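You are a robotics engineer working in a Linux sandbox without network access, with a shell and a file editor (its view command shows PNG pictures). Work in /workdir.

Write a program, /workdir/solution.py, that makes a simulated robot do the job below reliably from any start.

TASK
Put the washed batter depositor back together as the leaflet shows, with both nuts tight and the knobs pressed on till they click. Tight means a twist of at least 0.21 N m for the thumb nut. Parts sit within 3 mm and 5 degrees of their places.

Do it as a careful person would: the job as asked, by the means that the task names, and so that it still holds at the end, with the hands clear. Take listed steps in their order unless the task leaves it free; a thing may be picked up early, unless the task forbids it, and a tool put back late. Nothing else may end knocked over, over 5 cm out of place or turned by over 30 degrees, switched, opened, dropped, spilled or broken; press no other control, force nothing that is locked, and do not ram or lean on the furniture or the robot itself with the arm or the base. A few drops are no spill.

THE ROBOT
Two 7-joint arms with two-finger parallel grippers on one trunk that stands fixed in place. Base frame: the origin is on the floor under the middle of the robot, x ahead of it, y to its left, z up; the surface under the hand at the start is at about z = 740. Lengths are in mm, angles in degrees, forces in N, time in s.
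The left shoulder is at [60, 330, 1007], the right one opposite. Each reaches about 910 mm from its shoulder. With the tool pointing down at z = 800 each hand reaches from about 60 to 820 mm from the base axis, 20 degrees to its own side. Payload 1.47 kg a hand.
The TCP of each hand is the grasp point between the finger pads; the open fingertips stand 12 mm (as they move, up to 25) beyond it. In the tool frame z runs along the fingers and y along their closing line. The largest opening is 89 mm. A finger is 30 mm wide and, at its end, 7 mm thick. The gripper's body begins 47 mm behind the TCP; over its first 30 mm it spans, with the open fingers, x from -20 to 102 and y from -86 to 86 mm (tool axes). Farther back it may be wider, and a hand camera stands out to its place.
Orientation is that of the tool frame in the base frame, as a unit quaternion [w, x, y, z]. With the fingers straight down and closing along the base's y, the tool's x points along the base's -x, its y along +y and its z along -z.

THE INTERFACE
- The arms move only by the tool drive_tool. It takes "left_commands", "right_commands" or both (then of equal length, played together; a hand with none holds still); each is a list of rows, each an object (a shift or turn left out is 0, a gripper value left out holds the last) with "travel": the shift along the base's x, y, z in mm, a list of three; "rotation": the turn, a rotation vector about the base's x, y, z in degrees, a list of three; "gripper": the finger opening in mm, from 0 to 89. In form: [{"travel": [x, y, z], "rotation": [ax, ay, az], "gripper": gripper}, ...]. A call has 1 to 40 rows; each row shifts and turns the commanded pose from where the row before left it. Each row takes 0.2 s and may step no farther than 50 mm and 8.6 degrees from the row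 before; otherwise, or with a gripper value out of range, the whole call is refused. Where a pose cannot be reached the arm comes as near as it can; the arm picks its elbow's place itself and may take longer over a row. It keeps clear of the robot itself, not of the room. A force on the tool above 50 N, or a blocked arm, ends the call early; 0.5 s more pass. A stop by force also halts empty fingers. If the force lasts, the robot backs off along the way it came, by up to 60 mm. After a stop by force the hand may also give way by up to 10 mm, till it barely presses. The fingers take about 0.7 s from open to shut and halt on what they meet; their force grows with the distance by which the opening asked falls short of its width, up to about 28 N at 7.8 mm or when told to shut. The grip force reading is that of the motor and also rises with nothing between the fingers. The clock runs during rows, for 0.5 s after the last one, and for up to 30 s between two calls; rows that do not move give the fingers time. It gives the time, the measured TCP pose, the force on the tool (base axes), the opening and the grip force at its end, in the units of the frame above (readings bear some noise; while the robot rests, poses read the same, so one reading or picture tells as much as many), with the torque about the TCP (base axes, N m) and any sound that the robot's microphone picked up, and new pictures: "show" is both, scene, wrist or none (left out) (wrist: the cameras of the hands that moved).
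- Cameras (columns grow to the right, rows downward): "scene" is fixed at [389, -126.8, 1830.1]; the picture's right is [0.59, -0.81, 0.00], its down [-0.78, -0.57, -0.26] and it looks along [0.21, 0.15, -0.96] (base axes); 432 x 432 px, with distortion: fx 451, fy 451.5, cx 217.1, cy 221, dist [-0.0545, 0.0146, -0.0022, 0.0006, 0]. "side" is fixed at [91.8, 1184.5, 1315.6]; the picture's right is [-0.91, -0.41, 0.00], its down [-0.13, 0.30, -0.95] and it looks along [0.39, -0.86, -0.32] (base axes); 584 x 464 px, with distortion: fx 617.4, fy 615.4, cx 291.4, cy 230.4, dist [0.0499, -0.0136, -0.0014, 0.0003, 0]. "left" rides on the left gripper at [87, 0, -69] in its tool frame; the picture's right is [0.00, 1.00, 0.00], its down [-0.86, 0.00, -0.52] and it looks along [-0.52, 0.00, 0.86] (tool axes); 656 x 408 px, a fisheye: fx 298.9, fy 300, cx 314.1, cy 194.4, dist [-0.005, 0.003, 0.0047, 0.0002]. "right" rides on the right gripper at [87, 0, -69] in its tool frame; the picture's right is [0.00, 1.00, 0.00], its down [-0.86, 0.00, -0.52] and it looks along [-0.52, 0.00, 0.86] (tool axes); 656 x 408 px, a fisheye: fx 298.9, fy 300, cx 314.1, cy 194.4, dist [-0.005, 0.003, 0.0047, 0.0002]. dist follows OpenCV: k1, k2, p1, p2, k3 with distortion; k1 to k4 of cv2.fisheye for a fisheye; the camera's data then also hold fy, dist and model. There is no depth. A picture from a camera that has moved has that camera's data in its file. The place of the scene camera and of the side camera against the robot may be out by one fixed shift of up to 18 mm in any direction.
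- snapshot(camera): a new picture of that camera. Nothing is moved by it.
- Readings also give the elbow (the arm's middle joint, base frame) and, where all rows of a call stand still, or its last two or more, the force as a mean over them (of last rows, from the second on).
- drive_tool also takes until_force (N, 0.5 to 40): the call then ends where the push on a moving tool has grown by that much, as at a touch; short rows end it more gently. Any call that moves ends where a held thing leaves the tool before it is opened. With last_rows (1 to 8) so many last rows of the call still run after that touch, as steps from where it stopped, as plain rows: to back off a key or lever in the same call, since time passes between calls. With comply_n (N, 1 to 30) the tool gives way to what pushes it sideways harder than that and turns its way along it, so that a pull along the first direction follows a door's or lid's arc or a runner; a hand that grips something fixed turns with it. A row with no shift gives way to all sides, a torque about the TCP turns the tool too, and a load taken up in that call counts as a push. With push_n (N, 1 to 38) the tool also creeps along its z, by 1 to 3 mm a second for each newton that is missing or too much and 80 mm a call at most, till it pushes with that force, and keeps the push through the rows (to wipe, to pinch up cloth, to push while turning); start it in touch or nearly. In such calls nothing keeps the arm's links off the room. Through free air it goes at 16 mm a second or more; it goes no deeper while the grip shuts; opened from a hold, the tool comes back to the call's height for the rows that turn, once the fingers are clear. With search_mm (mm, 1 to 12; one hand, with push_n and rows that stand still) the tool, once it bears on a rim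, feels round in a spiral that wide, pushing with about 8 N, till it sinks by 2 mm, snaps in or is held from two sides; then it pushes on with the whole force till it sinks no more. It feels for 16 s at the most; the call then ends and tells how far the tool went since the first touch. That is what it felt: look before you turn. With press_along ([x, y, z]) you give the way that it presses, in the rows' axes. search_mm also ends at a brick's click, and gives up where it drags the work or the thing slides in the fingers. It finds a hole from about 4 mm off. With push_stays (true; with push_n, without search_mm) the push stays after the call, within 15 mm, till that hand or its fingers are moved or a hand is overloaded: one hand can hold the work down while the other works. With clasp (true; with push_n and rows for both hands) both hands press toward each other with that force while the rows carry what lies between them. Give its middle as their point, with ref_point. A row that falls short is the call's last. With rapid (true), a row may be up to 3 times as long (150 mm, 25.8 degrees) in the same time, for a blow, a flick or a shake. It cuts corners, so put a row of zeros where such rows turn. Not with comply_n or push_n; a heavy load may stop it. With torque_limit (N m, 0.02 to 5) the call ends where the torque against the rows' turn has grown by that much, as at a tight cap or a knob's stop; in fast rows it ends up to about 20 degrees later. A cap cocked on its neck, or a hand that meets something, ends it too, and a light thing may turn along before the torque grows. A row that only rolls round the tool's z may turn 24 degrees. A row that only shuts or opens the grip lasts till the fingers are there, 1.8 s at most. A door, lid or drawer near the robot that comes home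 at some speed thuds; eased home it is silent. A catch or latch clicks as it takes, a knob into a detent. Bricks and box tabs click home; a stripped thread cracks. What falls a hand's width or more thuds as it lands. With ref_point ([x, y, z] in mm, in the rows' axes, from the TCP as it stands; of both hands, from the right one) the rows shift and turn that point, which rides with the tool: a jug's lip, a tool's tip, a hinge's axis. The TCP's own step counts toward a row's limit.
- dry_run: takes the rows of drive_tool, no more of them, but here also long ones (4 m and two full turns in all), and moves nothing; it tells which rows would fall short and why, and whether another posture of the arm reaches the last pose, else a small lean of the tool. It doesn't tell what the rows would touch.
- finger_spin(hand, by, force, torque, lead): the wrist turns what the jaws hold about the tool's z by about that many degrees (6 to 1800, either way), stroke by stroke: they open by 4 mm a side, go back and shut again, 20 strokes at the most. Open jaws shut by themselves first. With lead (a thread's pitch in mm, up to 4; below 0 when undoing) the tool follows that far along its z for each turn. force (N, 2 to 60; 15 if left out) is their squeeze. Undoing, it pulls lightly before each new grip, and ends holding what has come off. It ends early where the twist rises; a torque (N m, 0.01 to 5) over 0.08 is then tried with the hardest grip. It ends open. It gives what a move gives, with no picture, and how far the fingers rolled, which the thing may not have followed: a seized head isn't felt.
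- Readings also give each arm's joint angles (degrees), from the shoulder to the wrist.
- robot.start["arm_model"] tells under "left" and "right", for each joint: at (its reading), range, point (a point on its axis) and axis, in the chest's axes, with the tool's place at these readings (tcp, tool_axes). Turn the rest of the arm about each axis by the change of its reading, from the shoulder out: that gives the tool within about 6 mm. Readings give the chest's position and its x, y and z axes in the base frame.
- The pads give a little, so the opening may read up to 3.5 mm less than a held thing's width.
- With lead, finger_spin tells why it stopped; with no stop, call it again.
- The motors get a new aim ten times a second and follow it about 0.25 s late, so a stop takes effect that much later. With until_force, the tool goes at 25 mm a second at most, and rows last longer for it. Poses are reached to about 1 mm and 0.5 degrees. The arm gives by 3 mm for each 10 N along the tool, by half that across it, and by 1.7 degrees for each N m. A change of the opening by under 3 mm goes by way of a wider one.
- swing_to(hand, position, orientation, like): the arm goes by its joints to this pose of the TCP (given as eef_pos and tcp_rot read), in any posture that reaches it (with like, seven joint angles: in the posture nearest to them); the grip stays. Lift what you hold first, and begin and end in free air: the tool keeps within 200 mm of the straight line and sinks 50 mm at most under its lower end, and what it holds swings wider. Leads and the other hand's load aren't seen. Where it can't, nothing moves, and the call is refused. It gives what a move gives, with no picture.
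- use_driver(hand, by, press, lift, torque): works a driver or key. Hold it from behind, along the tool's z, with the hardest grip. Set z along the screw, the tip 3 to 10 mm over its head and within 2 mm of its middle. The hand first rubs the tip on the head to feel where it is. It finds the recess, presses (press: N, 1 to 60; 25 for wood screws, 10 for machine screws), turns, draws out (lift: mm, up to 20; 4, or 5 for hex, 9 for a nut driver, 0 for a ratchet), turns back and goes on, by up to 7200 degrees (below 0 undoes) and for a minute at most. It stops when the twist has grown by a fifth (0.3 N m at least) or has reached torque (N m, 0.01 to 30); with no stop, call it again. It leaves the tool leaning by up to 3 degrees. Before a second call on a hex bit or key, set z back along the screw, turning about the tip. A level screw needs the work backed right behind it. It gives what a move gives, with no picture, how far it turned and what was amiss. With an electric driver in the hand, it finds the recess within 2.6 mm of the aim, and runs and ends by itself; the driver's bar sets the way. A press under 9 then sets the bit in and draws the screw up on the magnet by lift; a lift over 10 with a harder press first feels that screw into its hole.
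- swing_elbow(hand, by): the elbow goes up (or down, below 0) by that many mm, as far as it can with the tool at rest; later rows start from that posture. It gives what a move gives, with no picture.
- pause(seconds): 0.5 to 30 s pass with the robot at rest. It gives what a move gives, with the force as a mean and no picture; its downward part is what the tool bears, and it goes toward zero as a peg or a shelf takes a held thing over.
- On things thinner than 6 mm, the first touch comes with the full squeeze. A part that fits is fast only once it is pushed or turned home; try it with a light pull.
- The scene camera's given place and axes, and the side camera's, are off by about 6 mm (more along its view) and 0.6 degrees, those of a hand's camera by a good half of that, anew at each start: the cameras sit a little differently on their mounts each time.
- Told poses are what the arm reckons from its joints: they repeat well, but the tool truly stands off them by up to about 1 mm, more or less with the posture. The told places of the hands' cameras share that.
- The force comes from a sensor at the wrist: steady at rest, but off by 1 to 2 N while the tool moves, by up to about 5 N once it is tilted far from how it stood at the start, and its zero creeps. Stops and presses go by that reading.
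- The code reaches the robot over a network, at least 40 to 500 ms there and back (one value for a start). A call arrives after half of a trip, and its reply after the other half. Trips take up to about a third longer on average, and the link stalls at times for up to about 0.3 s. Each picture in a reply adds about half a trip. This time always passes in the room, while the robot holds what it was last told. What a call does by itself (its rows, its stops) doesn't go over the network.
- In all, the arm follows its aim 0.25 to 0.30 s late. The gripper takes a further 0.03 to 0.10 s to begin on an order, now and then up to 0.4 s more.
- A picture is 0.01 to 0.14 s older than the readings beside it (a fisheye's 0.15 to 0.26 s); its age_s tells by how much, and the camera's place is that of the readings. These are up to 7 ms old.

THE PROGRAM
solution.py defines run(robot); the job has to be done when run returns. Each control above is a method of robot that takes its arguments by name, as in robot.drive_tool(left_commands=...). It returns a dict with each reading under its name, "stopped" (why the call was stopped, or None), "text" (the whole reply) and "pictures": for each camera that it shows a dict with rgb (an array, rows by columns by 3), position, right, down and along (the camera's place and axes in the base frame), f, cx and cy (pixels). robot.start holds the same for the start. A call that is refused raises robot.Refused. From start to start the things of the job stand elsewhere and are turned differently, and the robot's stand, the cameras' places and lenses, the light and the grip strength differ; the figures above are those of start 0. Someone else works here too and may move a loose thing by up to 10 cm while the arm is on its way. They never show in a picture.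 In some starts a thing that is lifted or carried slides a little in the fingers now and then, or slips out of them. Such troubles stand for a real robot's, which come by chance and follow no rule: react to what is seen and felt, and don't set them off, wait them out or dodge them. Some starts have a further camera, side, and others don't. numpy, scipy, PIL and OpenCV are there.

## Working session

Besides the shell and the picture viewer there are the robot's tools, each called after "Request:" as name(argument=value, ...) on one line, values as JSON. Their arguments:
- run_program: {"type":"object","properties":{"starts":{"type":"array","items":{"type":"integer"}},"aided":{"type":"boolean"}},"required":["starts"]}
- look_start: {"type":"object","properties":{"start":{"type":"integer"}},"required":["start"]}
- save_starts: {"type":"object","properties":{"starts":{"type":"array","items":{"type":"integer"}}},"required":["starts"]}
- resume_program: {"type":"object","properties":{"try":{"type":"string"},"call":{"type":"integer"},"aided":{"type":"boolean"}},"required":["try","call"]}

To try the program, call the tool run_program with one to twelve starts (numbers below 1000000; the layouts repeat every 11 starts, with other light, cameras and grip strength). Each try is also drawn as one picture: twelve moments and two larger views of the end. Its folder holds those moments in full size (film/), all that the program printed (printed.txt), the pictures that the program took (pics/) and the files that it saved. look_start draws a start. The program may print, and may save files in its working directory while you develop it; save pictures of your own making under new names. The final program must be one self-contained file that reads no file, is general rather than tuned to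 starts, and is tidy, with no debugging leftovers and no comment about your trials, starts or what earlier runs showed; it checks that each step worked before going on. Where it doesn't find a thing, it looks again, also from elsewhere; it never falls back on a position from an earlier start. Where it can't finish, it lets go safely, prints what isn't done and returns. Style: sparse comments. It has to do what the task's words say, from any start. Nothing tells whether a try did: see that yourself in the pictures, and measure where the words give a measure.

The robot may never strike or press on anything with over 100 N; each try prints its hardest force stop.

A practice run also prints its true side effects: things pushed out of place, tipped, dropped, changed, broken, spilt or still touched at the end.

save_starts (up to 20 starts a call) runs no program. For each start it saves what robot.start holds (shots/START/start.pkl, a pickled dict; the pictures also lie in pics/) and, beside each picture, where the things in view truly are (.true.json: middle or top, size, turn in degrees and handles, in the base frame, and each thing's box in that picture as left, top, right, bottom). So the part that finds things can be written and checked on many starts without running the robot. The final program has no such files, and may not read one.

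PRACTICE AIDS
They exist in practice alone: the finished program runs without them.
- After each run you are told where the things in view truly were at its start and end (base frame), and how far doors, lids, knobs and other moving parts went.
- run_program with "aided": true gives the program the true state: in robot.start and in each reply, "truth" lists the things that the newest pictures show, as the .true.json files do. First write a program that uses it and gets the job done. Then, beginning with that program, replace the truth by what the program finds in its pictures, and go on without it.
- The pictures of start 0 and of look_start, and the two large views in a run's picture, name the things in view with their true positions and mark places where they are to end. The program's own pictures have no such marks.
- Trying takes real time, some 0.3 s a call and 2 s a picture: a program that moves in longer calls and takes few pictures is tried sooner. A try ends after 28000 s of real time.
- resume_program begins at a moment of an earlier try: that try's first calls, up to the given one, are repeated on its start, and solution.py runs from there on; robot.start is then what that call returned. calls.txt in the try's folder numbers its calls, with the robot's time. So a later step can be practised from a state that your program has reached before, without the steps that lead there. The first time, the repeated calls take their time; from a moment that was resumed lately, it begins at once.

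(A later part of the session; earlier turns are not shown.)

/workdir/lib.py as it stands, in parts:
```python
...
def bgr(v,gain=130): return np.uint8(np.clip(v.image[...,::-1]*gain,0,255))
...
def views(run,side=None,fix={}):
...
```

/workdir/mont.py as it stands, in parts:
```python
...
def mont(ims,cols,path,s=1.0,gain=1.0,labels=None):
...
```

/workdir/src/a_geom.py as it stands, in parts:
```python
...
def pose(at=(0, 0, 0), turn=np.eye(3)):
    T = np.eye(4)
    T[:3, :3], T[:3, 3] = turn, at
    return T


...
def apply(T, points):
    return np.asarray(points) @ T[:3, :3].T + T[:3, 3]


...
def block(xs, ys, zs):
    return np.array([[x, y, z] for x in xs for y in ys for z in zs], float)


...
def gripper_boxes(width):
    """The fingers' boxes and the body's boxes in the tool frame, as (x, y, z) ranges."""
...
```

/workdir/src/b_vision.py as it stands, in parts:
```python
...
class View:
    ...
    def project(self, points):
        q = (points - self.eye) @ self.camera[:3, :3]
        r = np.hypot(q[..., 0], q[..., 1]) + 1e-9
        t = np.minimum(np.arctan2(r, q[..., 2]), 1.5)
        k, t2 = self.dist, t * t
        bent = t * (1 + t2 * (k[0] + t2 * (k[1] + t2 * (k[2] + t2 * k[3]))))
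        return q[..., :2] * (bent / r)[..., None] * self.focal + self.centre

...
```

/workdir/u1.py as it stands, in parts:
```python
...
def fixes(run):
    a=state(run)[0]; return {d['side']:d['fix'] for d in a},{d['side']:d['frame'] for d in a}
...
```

```bash
cd /workdir && cat > u10.py <<'E'
from u1 import *
fx,F=fixes('016_start1'); V=[v for v in views('017_start1','right',fx) if v.call>0]; ims=[]
def tool(r,s): return pose(r[s+'_eef_pos'],Rotation.from_quat(np.roll(r[s+'_tcp_rot'],-1)).as_matrix())
for v in V:
    T=tool(v.r,'left'); s=3; im=cv2.resize(bgr(v,110),None,fx=s,fy=s,interpolation=cv2.INTER_CUBIC)
    f,b=gripper_boxes(45)
    for box in b:
        P=block(*box)
        for i in range(8):
            for j in range(i):
                if (P[i]!=P[j]).sum()==1: cv2.polylines(im,[np.int32((v.project(apply(T,np.linspace(P[i],P[j],8)))+.5)*s)],False,(0,255,255),1)
    c=np.int32(v.project(apply(T,[10,0,-110.]))*s); im=cv2.copyMakeBorder(im,*[500]*4,cv2.BORDER_CONSTANT); ims.append(im[c[1]+500-420:c[1]+500+420,c[0]+500-330:c[0]+500+330])
mont([ims[i] for i in (0,2,5)],3,'v/a.png',0.75)
E
python3 u10.py
```

```text
(no output)
```

View /workdir/v/a.png

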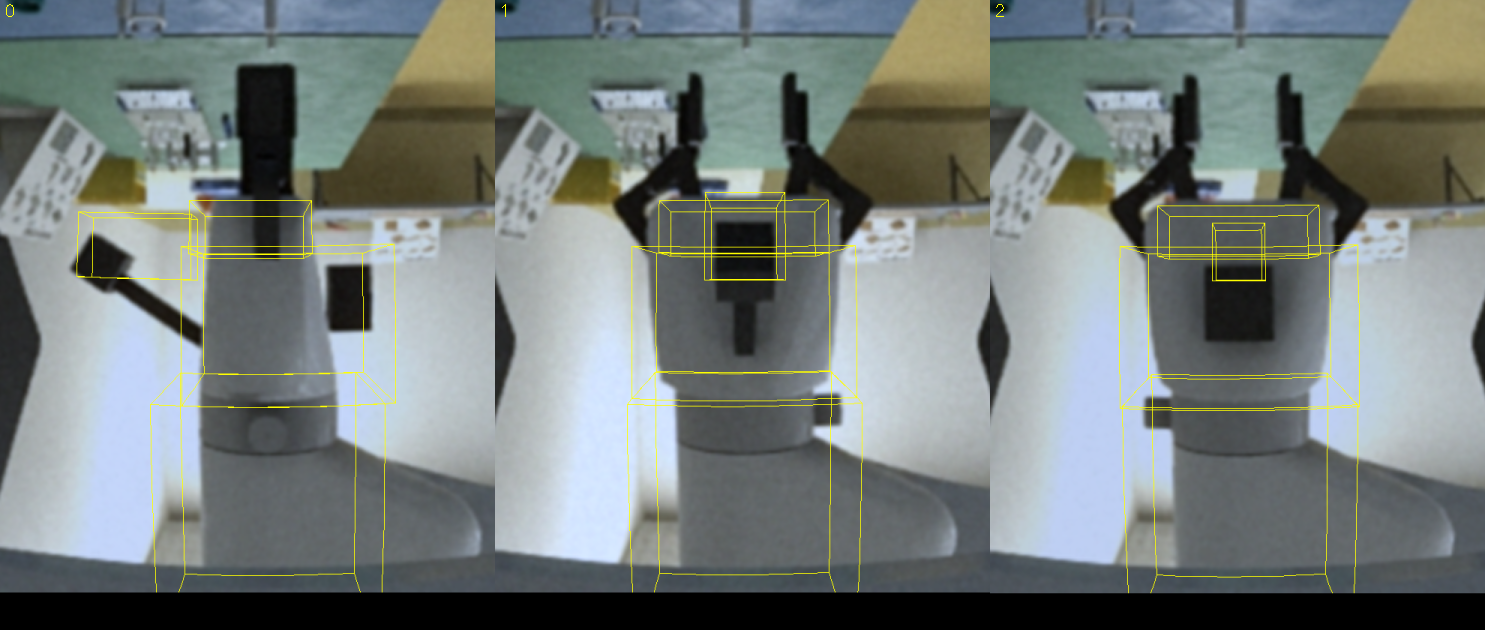

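```bash
cd /workdir && wc -l src/*.py && cat build.sh && cat dev.py && cat src/a_geom.py
```

```text
  240 src/a_geom.py
  236 src/b_vision.py
  161 src/c_arm.py
  138 src/d_room.py
  121 src/e_plan.py
  403 src/f_job.py
 1299 total
#!/bin/bash
# build.sh [UNTIL] [run call]
cd /workdir; cat src/[a-y]_*.py dev.py > solution.py
echo "UNTIL = '$1'" >> solution.py
if [ -n "$2" ]; then echo "RESUME = ('$2', $3)" >> solution.py; else echo "RESUME = None" >> solution.py; fi
python3 -m pyflakes solution.py 2>/dev/null; python3 -c "import ast;ast.parse(open('solution.py').read())"


# ---- dev harness
import pickle as _pk, sys as _sys, traceback as _tb, time as _tm
class _Rec:
    def __init__(s, robot):
        s.r, s.start, s.Refused, s.n, s.f = robot, robot.start, robot.Refused, 0, open('rec.pkl', 'wb')
        s.keep('start', {}, robot.start)
    def keep(s, name, kw, r):
        if isinstance(r, dict):
            r = dict(r); r['pictures'] = {c: dict(p, rgb=cv2.imencode('.png', p['rgb'], [cv2.IMWRITE_PNG_COMPRESSION, 1])[1]) for c, p in (r.get('pictures') or {}).items()}
        _pk.dump((name, kw, r), s.f); s.f.flush()
    def __getattr__(s, name):
        def call(**kw):
            s.n += 1
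            try: r = getattr(s.r, name)(**kw)
            except s.Refused as e:
                s.keep(name, kw, str(e)); log('REFUSED', name, e); raise
            s.keep(name, kw, r)
            h = kw.get('hand') or ('left' if 'left_commands' in kw else 'right')
            if h + '_eef_pos' in r:
                rows = kw.get(h + '_commands') or []
                extra = [l for l in r['text'].split('\n') if l and not l.startswith(('left', 'right', 'chest', 'clock'))]
                o = {k: v for k, v in kw.items() if not k.endswith('commands') and k not in ('hand', 'position', 'orientation', 'like')}
                log('   ', name[:5], h[0], len(rows), o or '', r[h + '_eef_pos'], 'F', r[h + '_wrist_force'], 'w', r[h + '_width'], r[h + '_grasp_force'], 'E', int(r[h + '_elbow'][1]), r['stopped'] or '', extra or '')
            return r
        return call
_LOG = [None, None]
def log(*a):
    if _LOG[0] is None: _LOG[0] = open('log.txt', 'w')
    with np.printoptions(precision=2, suppress=True, linewidth=200):
        print(_LOG[1].n if _LOG[1] else 0, *[round(float(x), 2) if isinstance(x, (float, np.floating)) else x for x in a], file=_LOG[0]); _LOG[0].flush()
def recorded(robot):
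    _LOG[1] = _Rec(robot); return _LOG[1]

_STOP = [None]
def _dump(o):
    d = dict(o.__dict__)
    for k in ('robot', 'last'): d.pop(k, None)
    return d
def checkpoint(job, kind):
    import types
    arms = [{k: v for k, v in a.__dict__.items() if k not in ('robot', 'job')} for a in job.arms]
    room = {k: v for k, v in job.room.__dict__.items() if k not in ('voxels', 'parts')}
    parts = [{k: v for k, v in p.__dict__.items() if k not in ('shape', 'spec')} for p in job.room.parts]
    rest = {k: v for k, v in job.__dict__.items() if k not in ('robot', 'last', 'arms', 'room', 'views', 'load', 'busy')}
    views = [dict({k: v for k, v in w.__dict__.items()}, image=np.uint8(np.clip(w.image * 80, 0, 255))) for w in job.views]
    import gzip
    n = _LOG[1].n
    _pk.dump((arms, room, parts, rest, job.arms.index(job.busy) if job.busy else None, job.robot.start['arm_model']), gzip.open('state_%d.pkl' % n, 'wb', 1))
    if not _STOP[0] or _STOP[0] != [id(w) for w in job.views]:
        _STOP[0] = [id(w) for w in job.views]; _pk.dump(views, gzip.open('views_%d.pkl' % n, 'wb', 1))
    log('CHECKPOINT', kind, len(job.room.fitted(kind)), job.last['clock'])
    if UNTIL == kind: raise SystemExit
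def restore(robot, run, n):
    import gzip, glob
    arms, room, parts, rest, busy, model = _pk.load(gzip.open('/workdir/runs/%s/state_%d.pkl' % (run, n)))
    job = Job.__new__(Job); job.__dict__.update(rest); job.robot = robot; job.last = robot.start; job.load = None
    robot.start.setdefault('arm_model', model)
    job.arms = tuple(Arm.__new__(Arm) for a in arms)
    for a, d in zip(job.arms, arms): a.__dict__.update(d); a.robot = robot; a.job = job
    job.room = Room(room['frame']); job.room.__dict__.update(room)
    for d in parts:
        p = Part(d['kind'], d['T']); p.__dict__.update(d); job.room.parts.append(p)
    job.busy = None if busy is None else job.arms[busy]
    k = max(m for m in (int(f.split('_')[-1][:-4]) for f in glob.glob('/workdir/runs/%s/views_*.pkl' % run)) if m <= n)
    job.views = []
    for d in _pk.load(gzip.open('/workdir/runs/%s/views_%d.pkl' % (run, k))):
        w = View.__new__(View); w.__dict__.update(d); w.image = np.float32(w.image) / 80; job.views.append(w)
    return job
def run(robot):
    robot = recorded(robot); t0 = _tm.process_time()
    try:
        if RESUME:
            robot.n = RESUME[1]; job = restore(robot, *RESUME)
        else:
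            job = Job(robot); job.survey()
        job.assemble()
    except SystemExit: log('exit')
    except Exception: log(_tb.format_exc()); print(_tb.format_exc()[-600:])
    log('cpu', _tm.process_time() - t0)
"""Puts the batter depositor together with two arms and their wrist cameras."""
from collections import namedtuple

import cv2
import numpy as np
from scipy.spatial.transform import Rotation

UP = np.array([0.0, 0.0, 1.0])
TABLE = 740.0
ZONE = (300.0, 920.0, -650.0, 720.0)


class Trouble(Exception):
    """A move, a grip or a check did not go as it should."""


# ---------------------------------------------------------------- geometry

def unit(v):
    return v / (np.linalg.norm(v, axis=-1, keepdims=True) + 1e-12)


def wrap(angle):
    return (angle + 180.0) % 360.0 - 180.0


def pose(at=(0, 0, 0), turn=np.eye(3)):
    T = np.eye(4)
    T[:3, :3], T[:3, 3] = turn, at
    return T


def spin(vector):
    return Rotation.from_rotvec(vector, degrees=True).as_matrix()


def turn_of(R):
    return Rotation.from_matrix(R).as_rotvec(degrees=True)


def apply(T, points):
    return np.asarray(points) @ T[:3, :3].T + T[:3, 3]


def raised(T, by):
    return pose(UP * by) @ T


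def lean_of(T):
    return np.degrees(np.arccos(np.clip(T[2, 2], -1, 1)))


def tool_axes(psi, tilt):
    """Fingers down, the camera toward the bearing psi, the fingers leaning that way by tilt."""
    u = np.array([np.cos(np.radians(psi)), np.sin(np.radians(psi)), 0.0])
    c, s = np.cos(np.radians(tilt)), np.sin(np.radians(tilt))
    return np.column_stack([u * c + UP * s, [u[1], -u[0], 0.0], u * s - UP * c])


def tool_angles(T):
    return (np.degrees(np.arctan2(T[0, 1], -T[1, 1])), np.degrees(np.arctan2(T[2, 0], -T[2, 2])))


def circle(r, z, x=0.0, y=0.0, n=40):
    a = np.arange(n) * 2 * np.pi / n
    return np.column_stack([x + r * np.cos(a), y + r * np.sin(a), np.full(n, float(z))])


def lathe(*profile, y=0.0):
    return np.vstack([circle(r, z, 0.0, y) for r, z in profile])


def block(xs, ys, zs):
    return np.array([[x, y, z] for x in xs for y in ys for z in zs], float)


def slab(width, length, *zs):
    return block((-width / 2, width / 2), (-length / 2, length / 2), zs)


class Shape:
    """Convex solids that show, listed from the bottom up, round marks on them, and solids that hardly show."""

    def __init__(self, colour, solids, marks=(), faint=(), face=None):
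        self.colour, self.solids, self.marks, self.bulk = colour, solids, marks, solids + list(faint)
        self.face = face or self
        self.points, self.all_points = np.vstack(solids), np.vstack(self.bulk)
        self.middle = (self.points.min(0) + self.points.max(0)) / 2
        self.radius = np.hypot(*self.points[:, :2].T).max()
        self.height = self.all_points[:, 2].max()

    def resting(self, level, lean=0.0, bearing=0.0):
        """Its pose on a level surface, with its middle over the origin."""
        R = spin(UP * bearing) @ spin([0, lean, 0])
        return pose([*-(R @ self.middle)[:2], level - (self.all_points @ R[2]).min()], R)

    def outline(self, T, eye, count=70):
        """Points of the edges seen from the eye, with their outward normals."""
        eye = apply(np.linalg.inv(T), eye)
        w = unit(self.middle - eye)
        u = unit(np.cross(w, [0.6, 0.8, 0.01]))
        basis = np.column_stack([u, np.cross(w, u), w])

        def flat(points):
            q = (points - eye) @ basis
            return q[:, :2] / np.maximum(q[:, 2:], 1.0)

        def hull(points):
            return points[cv2.convexHull(np.float32(flat(points) * 100), returnPoints=False).ravel()]

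        loops = [hull(s) for s in self.solids]
        edges = [(i, loop, 1) for i, loop in enumerate(loops)] + [(i, hull(m), -1) for i, m in self.marks]
        sides = [np.roll(loop, -1, 0) - loop for _, loop, _ in edges]
        lengths = [np.linalg.norm(s, axis=1) for s in sides]
        step = sum(n.sum() for n in lengths) / count
        points, normals = [], []
        for (i, loop, sign), side, length in zip(edges, sides, lengths):
            ends = np.cumsum(length)
            n = max(10, int(ends[-1] / step))
            s = (np.arange(n) + 0.5) * ends[-1] / n
            k = np.searchsorted(ends, s)
            p = loop[k] + side[k] * (1 - (ends[k] - s) / length[k])[:, None]
            normal = unit(np.cross(side[k], p - eye)) * sign
            probe, seen = flat(p + normal), np.ones(n, bool)
            for j, other in enumerate(loops):
                if j > i or (j < i and self.colour and sign > 0):
                    a = flat(other)
                    d, q = np.roll(a, -1, 0) - a, probe[:, None] - a
                    seen &= (d[:, 0] * q[..., 1] - d[:, 1] * q[..., 0]).min(1) < 0
            points.append(p[seen])
            normals.append(normal[seen])
        return apply(T, np.vstack(points)), np.vstack(normals) @ T[:3, :3].T


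PITCH, STUD = 62.0, 122.0
SHELF, POST_TOP, STUD_TOP = 66.0, 125.0, 149.0
SLOTS = (-PITCH, 0.0, PITCH)
POSTS = [lathe((7.5, 6), (7.5, POST_TOP), y=y) for y in (-STUD, STUD)]
STUDS = [lathe((4, POST_TOP), (4, STUD_TOP), y=y) for y in (-STUD, STUD)]
FRAME_TOPS = [slab(90.1, 300.2, 6.9), slab(60.4, 276.3, SHELF)]
FRAME = Shape('metal', FRAME_TOPS)
FRAME_EDGES = Shape(None, FRAME_TOPS + POSTS + STUDS,
                    [(1, circle(15.4, SHELF, 0, y)) for y in SLOTS]
                    + [(0, circle(3.6, 8.5, x, y)) for x in (-36, 36) for y in (-142, 142)])
RING = lathe((17.8, 0), (18.4, 0.6), (18.4, 5.2), (17.6, 6))
KNOB = lathe((12, 0.4), (12, 17.3), (8, 21))
SHAFT = lathe((7.5, 16), (7.5, 85))
PLATE_HOLES = [(0, circle(19.65, 8, 0, y)) for y in SLOTS]
SHAPES = {
    'nozzle': Shape('teal', [lathe((5, 0), (15, 20), (15, 28)), lathe((22.9, 28), (22.9, 42.8), (21, 44))],
                    face=Shape(None, [lathe((23.2, 27.8), (23.2, 43.5), (20.8, 44))],
                               [(0, circle(19.6, 41.6)), (0, circle(7.8, 30.4))])),
    'ring': Shape('red', [RING], face=Shape(None, [RING], [(0, circle(7.8, 5.9))])),
    'barrel': Shape('white', [lathe((23, 45), (23, 50))], faint=[lathe((19, 0), (19, 64))],
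                    face=Shape(None, [lathe((23.2, 43.7), (23.2, 50))])),
    'plate': Shape('metal', [slab(54, 276, 8.0)], PLATE_HOLES, [slab(54, 276, 0.0)],
                   Shape(None, [slab(54, 276, 0.0, 8.0)], PLATE_HOLES + [(0, circle(4.6, 8, 0, y)) for y in (-STUD, STUD)])),
    'nut': Shape('yellow', [lathe((8, 0), (8, 6)), lathe((13.6, 6.5), (13.6, 18))],
                 face=Shape(None, [circle(13.6, 17.9)], [(0, circle(4, 17.9))])),
    'piston': Shape('white', [lathe((15.5, 13), (15.5, 16)), SHAFT], faint=[lathe((15.5, 0), (15.5, 13)), lathe((4, 85), (4, 105))],
                    face=Shape(None, [lathe((15.4, 13.8), (15.4, 16.3)), SHAFT, lathe((4, 85), (4, 104.3)), circle(2.8, 104.8)])),
    'bar': Shape('dark', [slab(24, 160, 0.0, 8.0)],
                 face=Shape(None, [slab(24, 160, 0.0, 8.0)], [(0, circle(4.5, 8, 0, y)) for y in SLOTS])),
    'knob': Shape('red', [KNOB], face=Shape(None, [KNOB])),
}

# width across the grip; grip: its height on the part; floor: what the fingers stay above; depth: most pad beyond
# the grip; tilt: most lean of the tool when fitting; seat: the part's height on the frame; entry: length of the fit
Spec = namedtuple('Spec', 'width grip floor depth tilt seat entry slots')
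SPECS = {
    'nozzle': Spec(46, 38.0, 28, 8, 62, 38.0, 28, SLOTS),
    'ring': Spec(37, 4.5, 0, 3, 13, 69.0, 13, SLOTS),
    'barrel': Spec(38, 58.0, 50, 7, 36, 75.0, 7, SLOTS),
    'plate': Spec(54, 4.0, -9, 7, 36, 125.0, 24, (0.0,)),
    'nut': Spec(28, 12.0, 3, 7, 0, 133.0, 16, (-STUD, STUD)),
    'piston': Spec(15, 78.0, 65, 11, 42, 75.0, 64, SLOTS),
    'bar': Spec(24, 4.0, -9, 7, 36, 160.0, 20, (0.0,)),
    'knob': Spec(24, 12.0, 1, 9, 36, 168.0, 12, SLOTS),
}
FLAT = ('plate', 'bar')
REST_TOP = 16.0


# ---------------------------------------------------------------- the gripper

CAMERA_MOUNT = pose((86.7, -0.1, -69.56), np.array([[0, -0.8558, -0.5173], [1, 0, 0], [0, -0.5173, 0.8558]]))


def fingertip(width):
    """How far the fingertips stand beyond the TCP at this opening."""
    return np.sqrt(55.0 ** 2 - (35.465 - (88.8 - width) / 2) ** 2) - 30.0


def gripper_boxes(width):
    """The fingers' boxes and the body's boxes in the tool frame, as (x, y, z) ranges."""
    y, z = width / 2, fingertip(width)
    finger = [((-15.3, 15.3), (y, y + 7.5), (z - 38, z)),
              ((-9, 9), (y + 7, y + 14.5), (z - 38, z - 9)),
              ((-15, 15), (y, y + 22), (z - 50, z - 36)),
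              ((-15, 15), (y + 8, y + 40), (z - 72, z - 48))]
    fingers = finger + [(xs, (-ys[1], -ys[0]), zs) for xs, ys, zs in finger]
    body = [((-22, 38), (-42, 42), (-77, -51)), ((40, 102), (-16, 16), (-90, -55)),
            ((-60, 40), (-55, 55), (-150, -74)), ((-55, 55), (-55, 55), (-290, -150))]
    return fingers, body


def skin(box, step):
    """Points spread over the faces of a box."""
    ticks = [np.linspace(a, b, int(np.ceil((b - a) / step)) + 1) for a, b in box]
    points = np.stack(np.meshgrid(*ticks), -1).reshape(-1, 3)
    return points[(np.isclose(points, points.min(0)) | np.isclose(points, points.max(0))).any(1)]


FINGER_LINES = [((-15.2, 0.4, -33), (-15.2, 0.4, -5), (0, -1, 0), 12),
                ((-11, 0.4, -0.7), (11, 0.4, -0.7), (0, -1, 0), 12),
                ((15.0, 3, -1.3), (15.0, 6, -1.3), (0, 0, 1), 4),
                ((15.45, 7.3, -2), (15.45, 7.3, -9), (0, 1, 0), 5),
                ((7.5, 14.3, -15), (7.5, 14.3, -27), (0, 1, 0), 7)]


def finger_edges(width):
    """The fingers' edges that the hand's own camera sees, with their outward normals."""
    tip = np.array([0, width / 2 - 0.004 * (88.8 - width), fingertip(width)])
    points, normals = [], []
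    for mirror in (np.array([1, 1, 1.0]), np.array([1, -1, 1.0])):
        for a, b, out, n in FINGER_LINES:
            p = (np.linspace(a, b, n) + tip) * mirror
            normal = unit(np.cross(p[-1] - p[0], p - CAMERA_MOUNT[:3, 3]))
            points.append(p)
            normals.append(normal * np.sign(normal @ (out * mirror))[:, None])
    return np.vstack(points), np.vstack(normals)


def hold(kind, tilt):
    """The tool's pose in a part's frame when it grips the part at this tilt."""
    spec, t = SPECS[kind], np.radians(tilt)
    side = 0.0 if kind in FLAT else -9 * np.clip(tilt / 12, -1, 1)
    depth = min(spec.depth, (spec.grip - spec.floor - 1.5 - (15.3 - abs(side)) * abs(np.sin(t))) / np.cos(t))
    R = tool_axes(90 if kind in FLAT else 0, tilt)
    return pose(UP * spec.grip - R @ [side, 0, fingertip(spec.width) - depth], R)
```

```bash
cd /workdir && cat src/b_vision.py src/c_arm.py
```

```text
# ---------------------------------------------------------------- seeing

def ramp(value, low, high):
    return np.clip((value - low) / (high - low), 0, 1)


def sample(image, uv, how=cv2.INTER_LINEAR):
    flat = np.float32(uv).reshape(-1, 1, 2)
    out = [cv2.remap(image, flat[i:i + 30000], None, how) for i in range(0, len(flat), 30000)]
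    return np.concatenate(out).reshape(uv.shape[:-1] + image.shape[2:])


class View:
    """One picture of a hand's camera, with its colours sorted."""

    def __init__(self, picture, width, fix=np.eye(4)):
        u, _, vt = np.linalg.svd(np.column_stack([picture[k] for k in ('right', 'down', 'along')]))
        self.told = pose(picture['position'], u @ vt)
        self.tool = self.told @ np.linalg.inv(CAMERA_MOUNT)
        self.focal = np.array([picture['f'], picture.get('fy', picture['f'])])
        self.centre = np.array([picture['cx'], picture['cy']])
        self.dist, self.width = picture['dist'], width
        self.mount(fix)
        self.sort_colours(picture['rgb'])
        self.mask_hand()

    def mount(self, fix):
        self.camera = self.told @ fix
        self.eye = self.camera[:3, 3]

    def project(self, points):
        q = (points - self.eye) @ self.camera[:3, :3]
        r = np.hypot(q[..., 0], q[..., 1]) + 1e-9
        t = np.minimum(np.arctan2(r, q[..., 2]), 1.5)
        k, t2 = self.dist, t * t
        bent = t * (1 + t2 * (k[0] + t2 * (k[1] + t2 * (k[2] + t2 * k[3]))))
        return q[..., :2] * (bent / r)[..., None] * self.focal + self.centre

    def pixel(self, point):
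        """The size in mm of a pixel at this point."""
        return np.linalg.norm(point - self.eye) / self.focal[0]

    def sort_colours(self, rgb):
        image = cv2.GaussianBlur(np.float32(rgb), (0, 0), 0.7)
        few = image[::4, ::4].reshape(-1, 3)
        blue = few[(few[:, 2] > 1.25 * few[:, 0]) & (few[:, 2] > 1.08 * few[:, 1]) & (few[:, 2] > 25)]
        mat = np.median(blue, 0) if len(blue) > 200 else np.array([80.0, 105.0, 135.0])
        self.image = np.float32(image / mat * [0.6, 0.78, 1.0])
        r, g, b = np.moveaxis(self.image + 0.02, 2, 0)
        red = ramp(1 - g / r, 0.3, 0.5) * ramp(1 - b / r, 0.2, 0.4) * ramp(r, 0.2, 0.3)
        yellow = ramp(1 - b / g, 0.3, 0.5) * ramp(r / g, 0.9, 1.05) * (1 - red) * ramp(r, 0.15, 0.25)
        teal = ramp(1 - r / g, 0.3, 0.48) * ramp(g / b, 0.78, 0.88) * ramp(g, 0.08, 0.13)
        grey = ramp(r / b, 0.7, 0.9) * (1 - red) * (1 - yellow)
        maps = dict(red=red, yellow=yellow, teal=teal, white=grey * ramp(r, 0.55, 0.9), metal=grey * ramp(r, 0.5, 0.75),
                    dark=ramp(r, 0.5, 0.3) * ramp(r / b, 0.65, 0.85) * (1 - red),
                    mat=ramp(r / b, 0.86, 0.76) * ramp(g / b, 0.95, 0.88) * (1 - teal) * ramp(b, 0.2, 0.3))
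        self.maps = {name: np.uint8(share * 255) for name, share in maps.items()}

    def mask_hand(self):
        rows, cols = np.indices(self.image.shape[:2])
        clear = np.uint8(np.hypot(cols - self.centre[0], rows - self.centre[1]) < 1.04 * self.focal[0])
        clear[:3], clear[-3:] = 0, 0
        fingers, body = gripper_boxes(self.width)
        for box in fingers + body[:1]:
            outline = cv2.convexHull(np.int32(self.project(apply(self.tool, skin(box, 12)))))
            cv2.fillConvexPoly(clear, outline, 0)
        self.clear = cv2.erode(clear, np.ones((5, 5), np.uint8))

    def shows(self, points):
        return sample(self.clear, self.project(points)) > 0

    def has(self, colour, points):
        uv = self.project(points)
        return sample(self.maps[colour], uv) / 255 * sample(self.clear, uv)

    def edges(self, points, normals, reach, colour=None):
        """Pixels and normals of the points, how far out the nearest edges lie, and which were found."""
        uv = self.project(points)
        along = unit(self.project(points + 0.1 * np.cross(normals, unit(points - self.eye))) - uv)
        n = np.column_stack([along[:, 1], -along[:, 0]])
        n *= np.sign(((self.project(points + 0.1 * normals) - uv) * n).sum(1))[:, None]
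        s = np.arange(-np.ceil(reach) - 2, np.ceil(reach) + 2.1, 0.5)
        at = (uv[:, None, None] + s[:, None, None] * n[:, None, None]
              + np.arange(-1, 2)[:, None] * along[:, None, None])
        profile = sample(self.image, at, cv2.INTER_CUBIC).mean(2)
        change = np.linalg.norm(profile[:, 5:-3] - profile[:, 3:-5], axis=2)
        if colour:
            share = sample(self.maps[colour], at).mean(2) / 255
            change = np.sqrt(change) * np.maximum(share[:, 1:-7] - share[:, 7:-1], 0)
        peak = np.ones(change.shape, bool)
        peak[:, 1:] &= change[:, 1:] >= change[:, :-1]
        peak[:, :-1] &= change[:, :-1] >= change[:, 1:]
        k = np.argmax(change * peak * np.exp(-0.5 * (s[4:-4] / reach) ** 2), axis=1)
        each = np.arange(len(k))
        window = profile[each[:, None], k[:, None] + np.arange(9)]
        step = window[:, 0] - window[:, -1]
        mix = ((window - window[:, -1:]) * step[:, None]).sum(2) / ((step ** 2).sum(1)[:, None] + 1e-9)
        off = s[k] + 0.5 * (np.clip(mix, 0, 1).sum(1) - 0.5)
        found = (change[each, k] > (0.08 if colour else 0.04)) & (np.linalg.norm(step, axis=1) > 0.08)
        return uv, n, off, found


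SLIDE = np.eye(6)[:2]
SLIDE_AND_TURN = np.eye(6)[[0, 1, 5]]
FREE = np.eye(6)[:5]


def fit(shape, T, views, moves=SLIDE, reaches=(4, 2, 1, 0.7), stiff=0.02):
    """Moves the pose till the outline lies on the pictures' edges. Gives it and the share that does."""
    total, match = np.zeros(len(moves)), 0.0
    for reach in reaches:
        middle = apply(T, shape.middle)
        rows, offs, seen = [], [], 0
        for view in views:
            points, normals = shape.outline(T, view.eye, 90 + int(shape.radius))
            shown = view.shows(points)
            seen += max(shown.sum(), 0.5 * len(points))
            if shown.sum() < 8:
                continue
            points, normals, size = points[shown], normals[shown], view.pixel(middle)
            uv, n, off, found = view.edges(points, normals, max(1.5, reach / size), shape.colour)
            speed = moves[:, None, :3] + np.cross(np.radians(moves[:, None, 3:]), points - middle)
            slope = ((view.project(points + 0.05 * speed) - uv) * n).sum(2).T / 0.05
            scale = max(0.6, reach / size / 3)
            rows.append(slope[found] / scale)
            offs.append(off[found] / scale)
        if not rows:
            return T, 0.0
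        A, b, x = np.vstack(rows), np.concatenate(offs), np.zeros(len(moves))
        for _ in range(5):
            w = 1 / (1 + (b - A @ x) ** 2)
            x = np.linalg.solve((A.T * w) @ A + np.eye(len(x)) * stiff, (A.T * w) @ b - stiff * total)
        total += x
        twist = x @ moves
        T = pose(middle + twist[:3], spin(twist[3:])) @ pose(-middle) @ T
        match = (abs(b - A @ x) < 1.3).sum() / seen
    return T, match


def search(view, shape, rest, zone, least=0.4):
    """Places where the shape, lying as in the pose rest, shows in its colour: (score, pose), best first."""
    hits, tile = [], 60.0
    ticks = np.arange(-tile / 2, tile / 2, 2.5 if shape.radius < 50 else 4.0)
    grid = block(ticks, ticks, [0.0])
    probes = apply(rest, shape.middle + 0.8 * (shape.points[::7] - shape.middle))
    tiles = block(np.arange(zone[0], zone[1], tile) + tile / 2, np.arange(zone[2], zone[3], tile) + tile / 2, [0.0])
    coarse = block(ticks[1::4], ticks[1::4], [0.0])
    worth = view.has(shape.colour, tiles[:, None, None] + coarse[:, None] + probes).mean(2).max(1) > 0.25
    for centre in tiles[worth]:
        size = view.pixel(centre + rest[:3, 3])
        if size > 0.09 * shape.radius + 0.7:
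            continue
        points, normals = shape.outline(pose(centre) @ rest, view.eye, 36 + int(shape.radius / 3))
        margin = max(1.8 + shape.radius / 60, 1.4 * size)
        inner, outer = points - margin * normals, points + margin * normals
        near = grid[view.has(shape.colour, grid[:, None] + inner[::5]).mean(1) > least]
        if len(near):
            weight = np.exp(8 * (normals @ normals.T - 1)).sum(1) ** -0.7
            score = (view.has(shape.colour, near[:, None] + inner)
                     * (1 - view.has(shape.colour, near[:, None] + outer))) @ weight / weight.sum()
            hits += [(s, centre + p) for s, p in zip(score, near) if s > least]
    best = []
    for s, p in sorted(hits, key=lambda hit: -hit[0]):
        if all(np.linalg.norm(p - q) > 15 for _, q in best):
            best.append((s, p))
    return [(s, pose(p) @ rest) for s, p in best]


def mount_fix(x):
    return pose(x[:3], spin(x[3:6]))


def camera_shift(finger_views):
    """A first guess of the camera's place on the hand, from where the dark fingers show."""
    shifts = block(np.arange(-6, 6.1, 0.75), np.arange(-6, 6.1, 0.75), np.arange(-11, 11.1, 0.75))
    score = np.zeros(len(shifts))
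    for view in finger_views:
        view.mount(np.eye(4))
        points, normals = finger_edges(view.width)
        points, normals = apply(view.tool, points[::2]), normals[::2] @ view.tool[:3, :3].T
        moved = points - (shifts @ view.told[:3, :3].T)[:, None]
        inner, outer = (sample(view.maps['mat'], view.project(moved + d * normals)) / 255 for d in (-0.8, 0.8))
        score += (outer * (1 - inner)).sum(1)
    return shifts[np.argmax(score)]


def calibrate(frame, frame_views, finger_views):
    """How the camera sits on the hand and where the frame stands for this arm, and the share of edges that agree."""
    def placed(x):
        return pose(frame[:3, 3] + x[7:10], spin(UP * x[10]) @ frame[:3, :3])

    def sightings(x, reach, finger_reach):
        found = []
        for view in finger_views:
            view.mount(mount_fix(x))
            points, normals = finger_edges(view.width)
            points, normals = apply(view.tool, points), normals @ view.tool[:3, :3].T
            uv, n, off, ok = view.edges(points, normals, finger_reach)
            found.append((view, None, points[ok], (uv + off[:, None] * n)[ok], n[ok]))
        for i, view in enumerate(frame_views if reach else ()):
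            view.mount(mount_fix(x))
            T = pose(x[11 + 3 * i:14 + 3 * i]) @ placed(x)
            points, normals = FRAME_EDGES.outline(T, view.eye, 420)
            uv, n, off, ok = view.edges(points, normals, reach)
            local = apply(np.linalg.inv(T), points)
            ok &= view.shows(points) & (np.hypot(local[:, 0], abs(local[:, 1]) - STUD) > 9)
            found.append((view, i, local[ok], (uv + off[:, None] * n)[ok], n[ok]))
        return found

    def errors(x, found):
        out, fix, T = [], mount_fix(x), placed(x)
        for view, i, points, uv, n in found:
            view.mount(fix)
            points = points if i is None else apply(T, points) + x[11 + 3 * i:14 + 3 * i]
            out.append(((view.project(points) - uv) * n).sum(1) + (x[6] if i is None else 0))
        return np.concatenate(out)

    x = np.zeros(11 + 3 * len(frame_views))
    x[:3] = camera_shift(finger_views)
    for reach, finger_reach in ((0, 4), (10, 4), (6, 4), (4, 3), (3, 3), (2, 2), (2, 2)):
        found, soft = sightings(x, reach, finger_reach), max(0.4, (reach or finger_reach) / 5)
        prior = np.r_[[0.02] * 3, [0.2 if reach else 100] * 3, 2, 0.01, 0.01, 5, 0.01, [3] * (len(x) - 11)]

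        e, step = errors(x, found), np.zeros(len(x))
        A = np.column_stack([(errors(x + d, found) - e) / 0.01 for d in np.eye(len(x)) * 0.01])
        for _ in range(12):
            w = 1 / (1 + ((e + A @ step) / soft) ** 2)
            step = -np.linalg.solve((A.T * w) @ A + np.diag(prior ** 2), (A.T * w) @ e + prior ** 2 * x)
        x = x + step
    agree = np.mean(abs(errors(x, found)) < 0.7)
    for view in frame_views + finger_views:
        view.mount(mount_fix(x))
        view.mask_hand()
    return mount_fix(x), placed(x), agree


# ---------------------------------------------------------------- moving

class Arm:
    """One arm: its kinematics, its moves and its camera."""

    def __init__(self, job, side):
        self.job, self.robot, self.side = job, job.robot, side
        self.sign = 1 if side == 'left' else -1
        model, chest = job.robot.start['arm_model'][side], np.array(job.robot.start['chest position'])
        self.zero, self.limits = np.array(model['at']), np.array(model['range'])
        self.pivots, self.axes = np.array(model['point']) + chest, unit(np.array(model['axis']))
        self.home = pose(np.array(model['tcp']) + chest, np.array(model['tool_axes']).T)
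        self.shoulder = self.pivots[0]
        self.rest = pose((470, self.sign * 330, 1090), tool_axes(0, 0))
        self.fix, self.frame, self.opening, self.parked = np.eye(4), None, 89.0, False
        self.elbow_limit = self.sign * self.reading('elbow')[1]

    def reading(self, name):
        return np.array(self.job.last[f'{self.side}_{name}'], float)

    @property
    def tool(self):
        return pose(self.reading('eef_pos'), Rotation.from_quat(np.roll(self.reading('tcp_rot'), -1)).as_matrix())

    @property
    def width(self):
        return float(self.reading('width'))

    def forward(self, joints):
        T, pivots, axes = np.eye(4), [], []
        for pivot, axis, R in zip(self.pivots, self.axes, spin(self.axes * (joints - self.zero)[:, None])):
            pivots.append(apply(T, pivot))
            axes.append(T[:3, :3] @ axis)
            T = T @ pose(pivot - R @ pivot, R)
        return T @ self.home, np.array(pivots), np.array(axes)

    def solve(self, joints, goal, swivel=0.0):
        """The joints nearest to these for a pose, the elbow swung by swivel, and the joints' places."""
        for i in range(5):
            T, pivots, axes = self.forward(joints)
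            miss = np.r_[(goal - T)[:3, 3] / 1000, np.radians(turn_of(goal[:3, :3] @ T[:3, :3].T))]
            if i and np.linalg.norm(miss) < 5e-4:
                return joints, pivots
            J = np.vstack([np.cross(axes, (T[:3, 3] - pivots) / 1000).T, axes.T])
            joints = joints + np.degrees(J.T @ np.linalg.solve(J @ J.T + 1e-5 * np.eye(6), miss))
            if swivel and not i:
                null = np.linalg.svd(J)[2][-1]
                moved = self.swivel(self.forward(joints + null)[1]) - self.swivel(self.forward(joints)[1])
                joints = joints + null * np.clip(swivel / moved, -12, 12)
        return None, None

    def swivel(self, pivots):
        """How far the elbow is swung from its highest place toward the robot's middle."""
        line, elbow = unit(pivots[5] - pivots[0]), pivots[3] - pivots[0]
        up = unit(UP - line[2] * line)
        return -self.sign * np.degrees(np.arctan2(elbow @ np.cross(up, line), elbow @ up))

    def reaches(self, tools):
        """For an array of tool poses: the wrist's distance, its bearing and the places of wrist and elbow."""
        z = tools[..., :3, 2]
        flange = tools[..., :3, 3] - 247 * z - self.shoulder
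        wrist = flange - 76 * unit(flange - (flange * z).sum(-1, keepdims=True) * z)
        far, line = np.linalg.norm(wrist, axis=-1), unit(wrist)
        along = np.clip((far ** 2 + 298 ** 2 - 351 ** 2) / (2 * far), -298, 298)[..., None]
        elbow = line * along + unit(UP - line[..., 2:] * line) * np.sqrt(298 ** 2 - along ** 2)
        return far, np.degrees(np.arctan2(flange[..., 1], flange[..., 0])), wrist + self.shoulder, elbow + self.shoulder

    def sweep(self, keys, step=40.0):
        """Tool poses, one for each row, from the first key through the others."""
        poses, roll = [], self.sign * self.reading('joint angles')[6]
        for a, b in zip(keys, keys[1:]):
            ends = []
            for T, guess in ((a, roll), (b, 0.0)):
                psi, tilt = tool_angles(T)
                near = self.reaches(T)[1] + guess
                ends.append(np.r_[T[:3, 3], near + wrap(psi - near), tilt, turn_of(tool_axes(psi, tilt).T @ T[:3, :3])])
            change, roll = ends[1] - ends[0], ends[1][3] - self.reaches(b)[1]
            size = max(np.linalg.norm(change[:3]) / step, (np.hypot(*change[3:5]) + np.linalg.norm(change[5:])) / 8)
            pace = np.minimum(1, np.minimum(np.arange(int(size) + 2), np.arange(int(size) + 2)[::-1]) + 0.5)
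            for u in np.cumsum(pace) / pace.sum():
                x = ends[0] + change * u
                poses.append(pose(x[:3], tool_axes(x[3], x[4]) @ spin(x[5:])))
            poses.append(poses[-1])
        return poses

    def can(self, keys):
        """Whether the joints allow this way, with the elbow kept up."""
        joints = self.reading('joint angles')
        pivots = self.forward(joints)[1]
        for T in self.sweep(keys, 60):
            joints, pivots = self.solve(joints, T, np.clip(10 - self.swivel(pivots), -8, 8))
            if joints is None or self.strained(joints):
                return False
        return True

    def drive(self, rows, **options):
        self.parked = False
        self.job.last = self.robot.drive_tool(**{self.side + '_commands': rows}, **options)
        return self.job.last['stopped']

    def run(self, poses, **options):
        """Plays poses as rows from where the tool stands. Tells why it stopped early, if it did."""
        chain = [self.tool] + list(poses)
        rows = [dict(travel=(b - a)[:3, 3].tolist(), rotation=turn_of(b[:3, :3] @ a[:3, :3].T).tolist())
                for a, b in zip(chain, chain[1:])]
        for i in range(0, len(rows), 40):
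            if self.drive(rows[i:i + 40], **options):
                return self.job.last['stopped']

    def shift(self, by, step=25.0, **options):
        n = int(np.ceil(np.linalg.norm(by) / step + 1e-6))
        for i in range(0, n, 40):
            if self.drive([dict(travel=(np.array(by) / n).tolist())] * min(40, n - i), **options):
                return self.job.last['stopped']

    def settle(self, goal, within=0.3):
        """Nudges the tool till it reads as the goal."""
        for _ in range(5):
            T = self.tool
            shift, turn = (goal - T)[:3, 3], turn_of(goal[:3, :3] @ T[:3, :3].T)
            if np.linalg.norm(shift * [1, 1, 0.6]) < within and np.linalg.norm(turn) < 0.7 * within:
                return
            if np.linalg.norm(shift) > 15 or np.linalg.norm(turn) > 5:
                raise Trouble('the arm fell short')
            if self.drive([dict(travel=shift.tolist(), rotation=turn.tolist()), {}]):
                raise Trouble('the hand met something')

    def grip(self, opening):
        self.opening = float(np.clip(opening, 0, 89))
        self.drive([dict(gripper=self.opening)])

    def look(self):
        self.drive([{}, {}], show='wrist')
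        return View(self.job.last['pictures'][self.side], self.width, self.fix)

    def swing(self, aim=10.0):
        """Swings the elbow to just inside its highest place, with the tool at rest."""
        for _ in range(4):
            joints = self.reading('joint angles')
            goal, pivots, _ = self.forward(joints)
            start = self.swivel(pivots)
            if abs(aim - start) < 5:
                return
            for _ in range(12):
                after, places = self.solve(joints, goal, start + np.clip(aim - start, -22, 22) - self.swivel(pivots))
                if after is None or self.strained(after):
                    break
                joints, pivots = after, places
            if abs(self.swivel(pivots) - start) < 2:
                return
            try:
                self.job.last = self.robot.swing_to(hand=self.side, position=self.reading('eef_pos').tolist(),
                                                    orientation=self.reading('tcp_rot').tolist(), like=joints.tolist())
            except self.robot.Refused:
                self.job.last = self.robot.swing_elbow(hand=self.side, by=100)
                return

    def strained(self, joints):
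        return (abs(joints - self.limits.mean(1)) > np.ptp(self.limits, axis=1) / 2 - 3).any()
```

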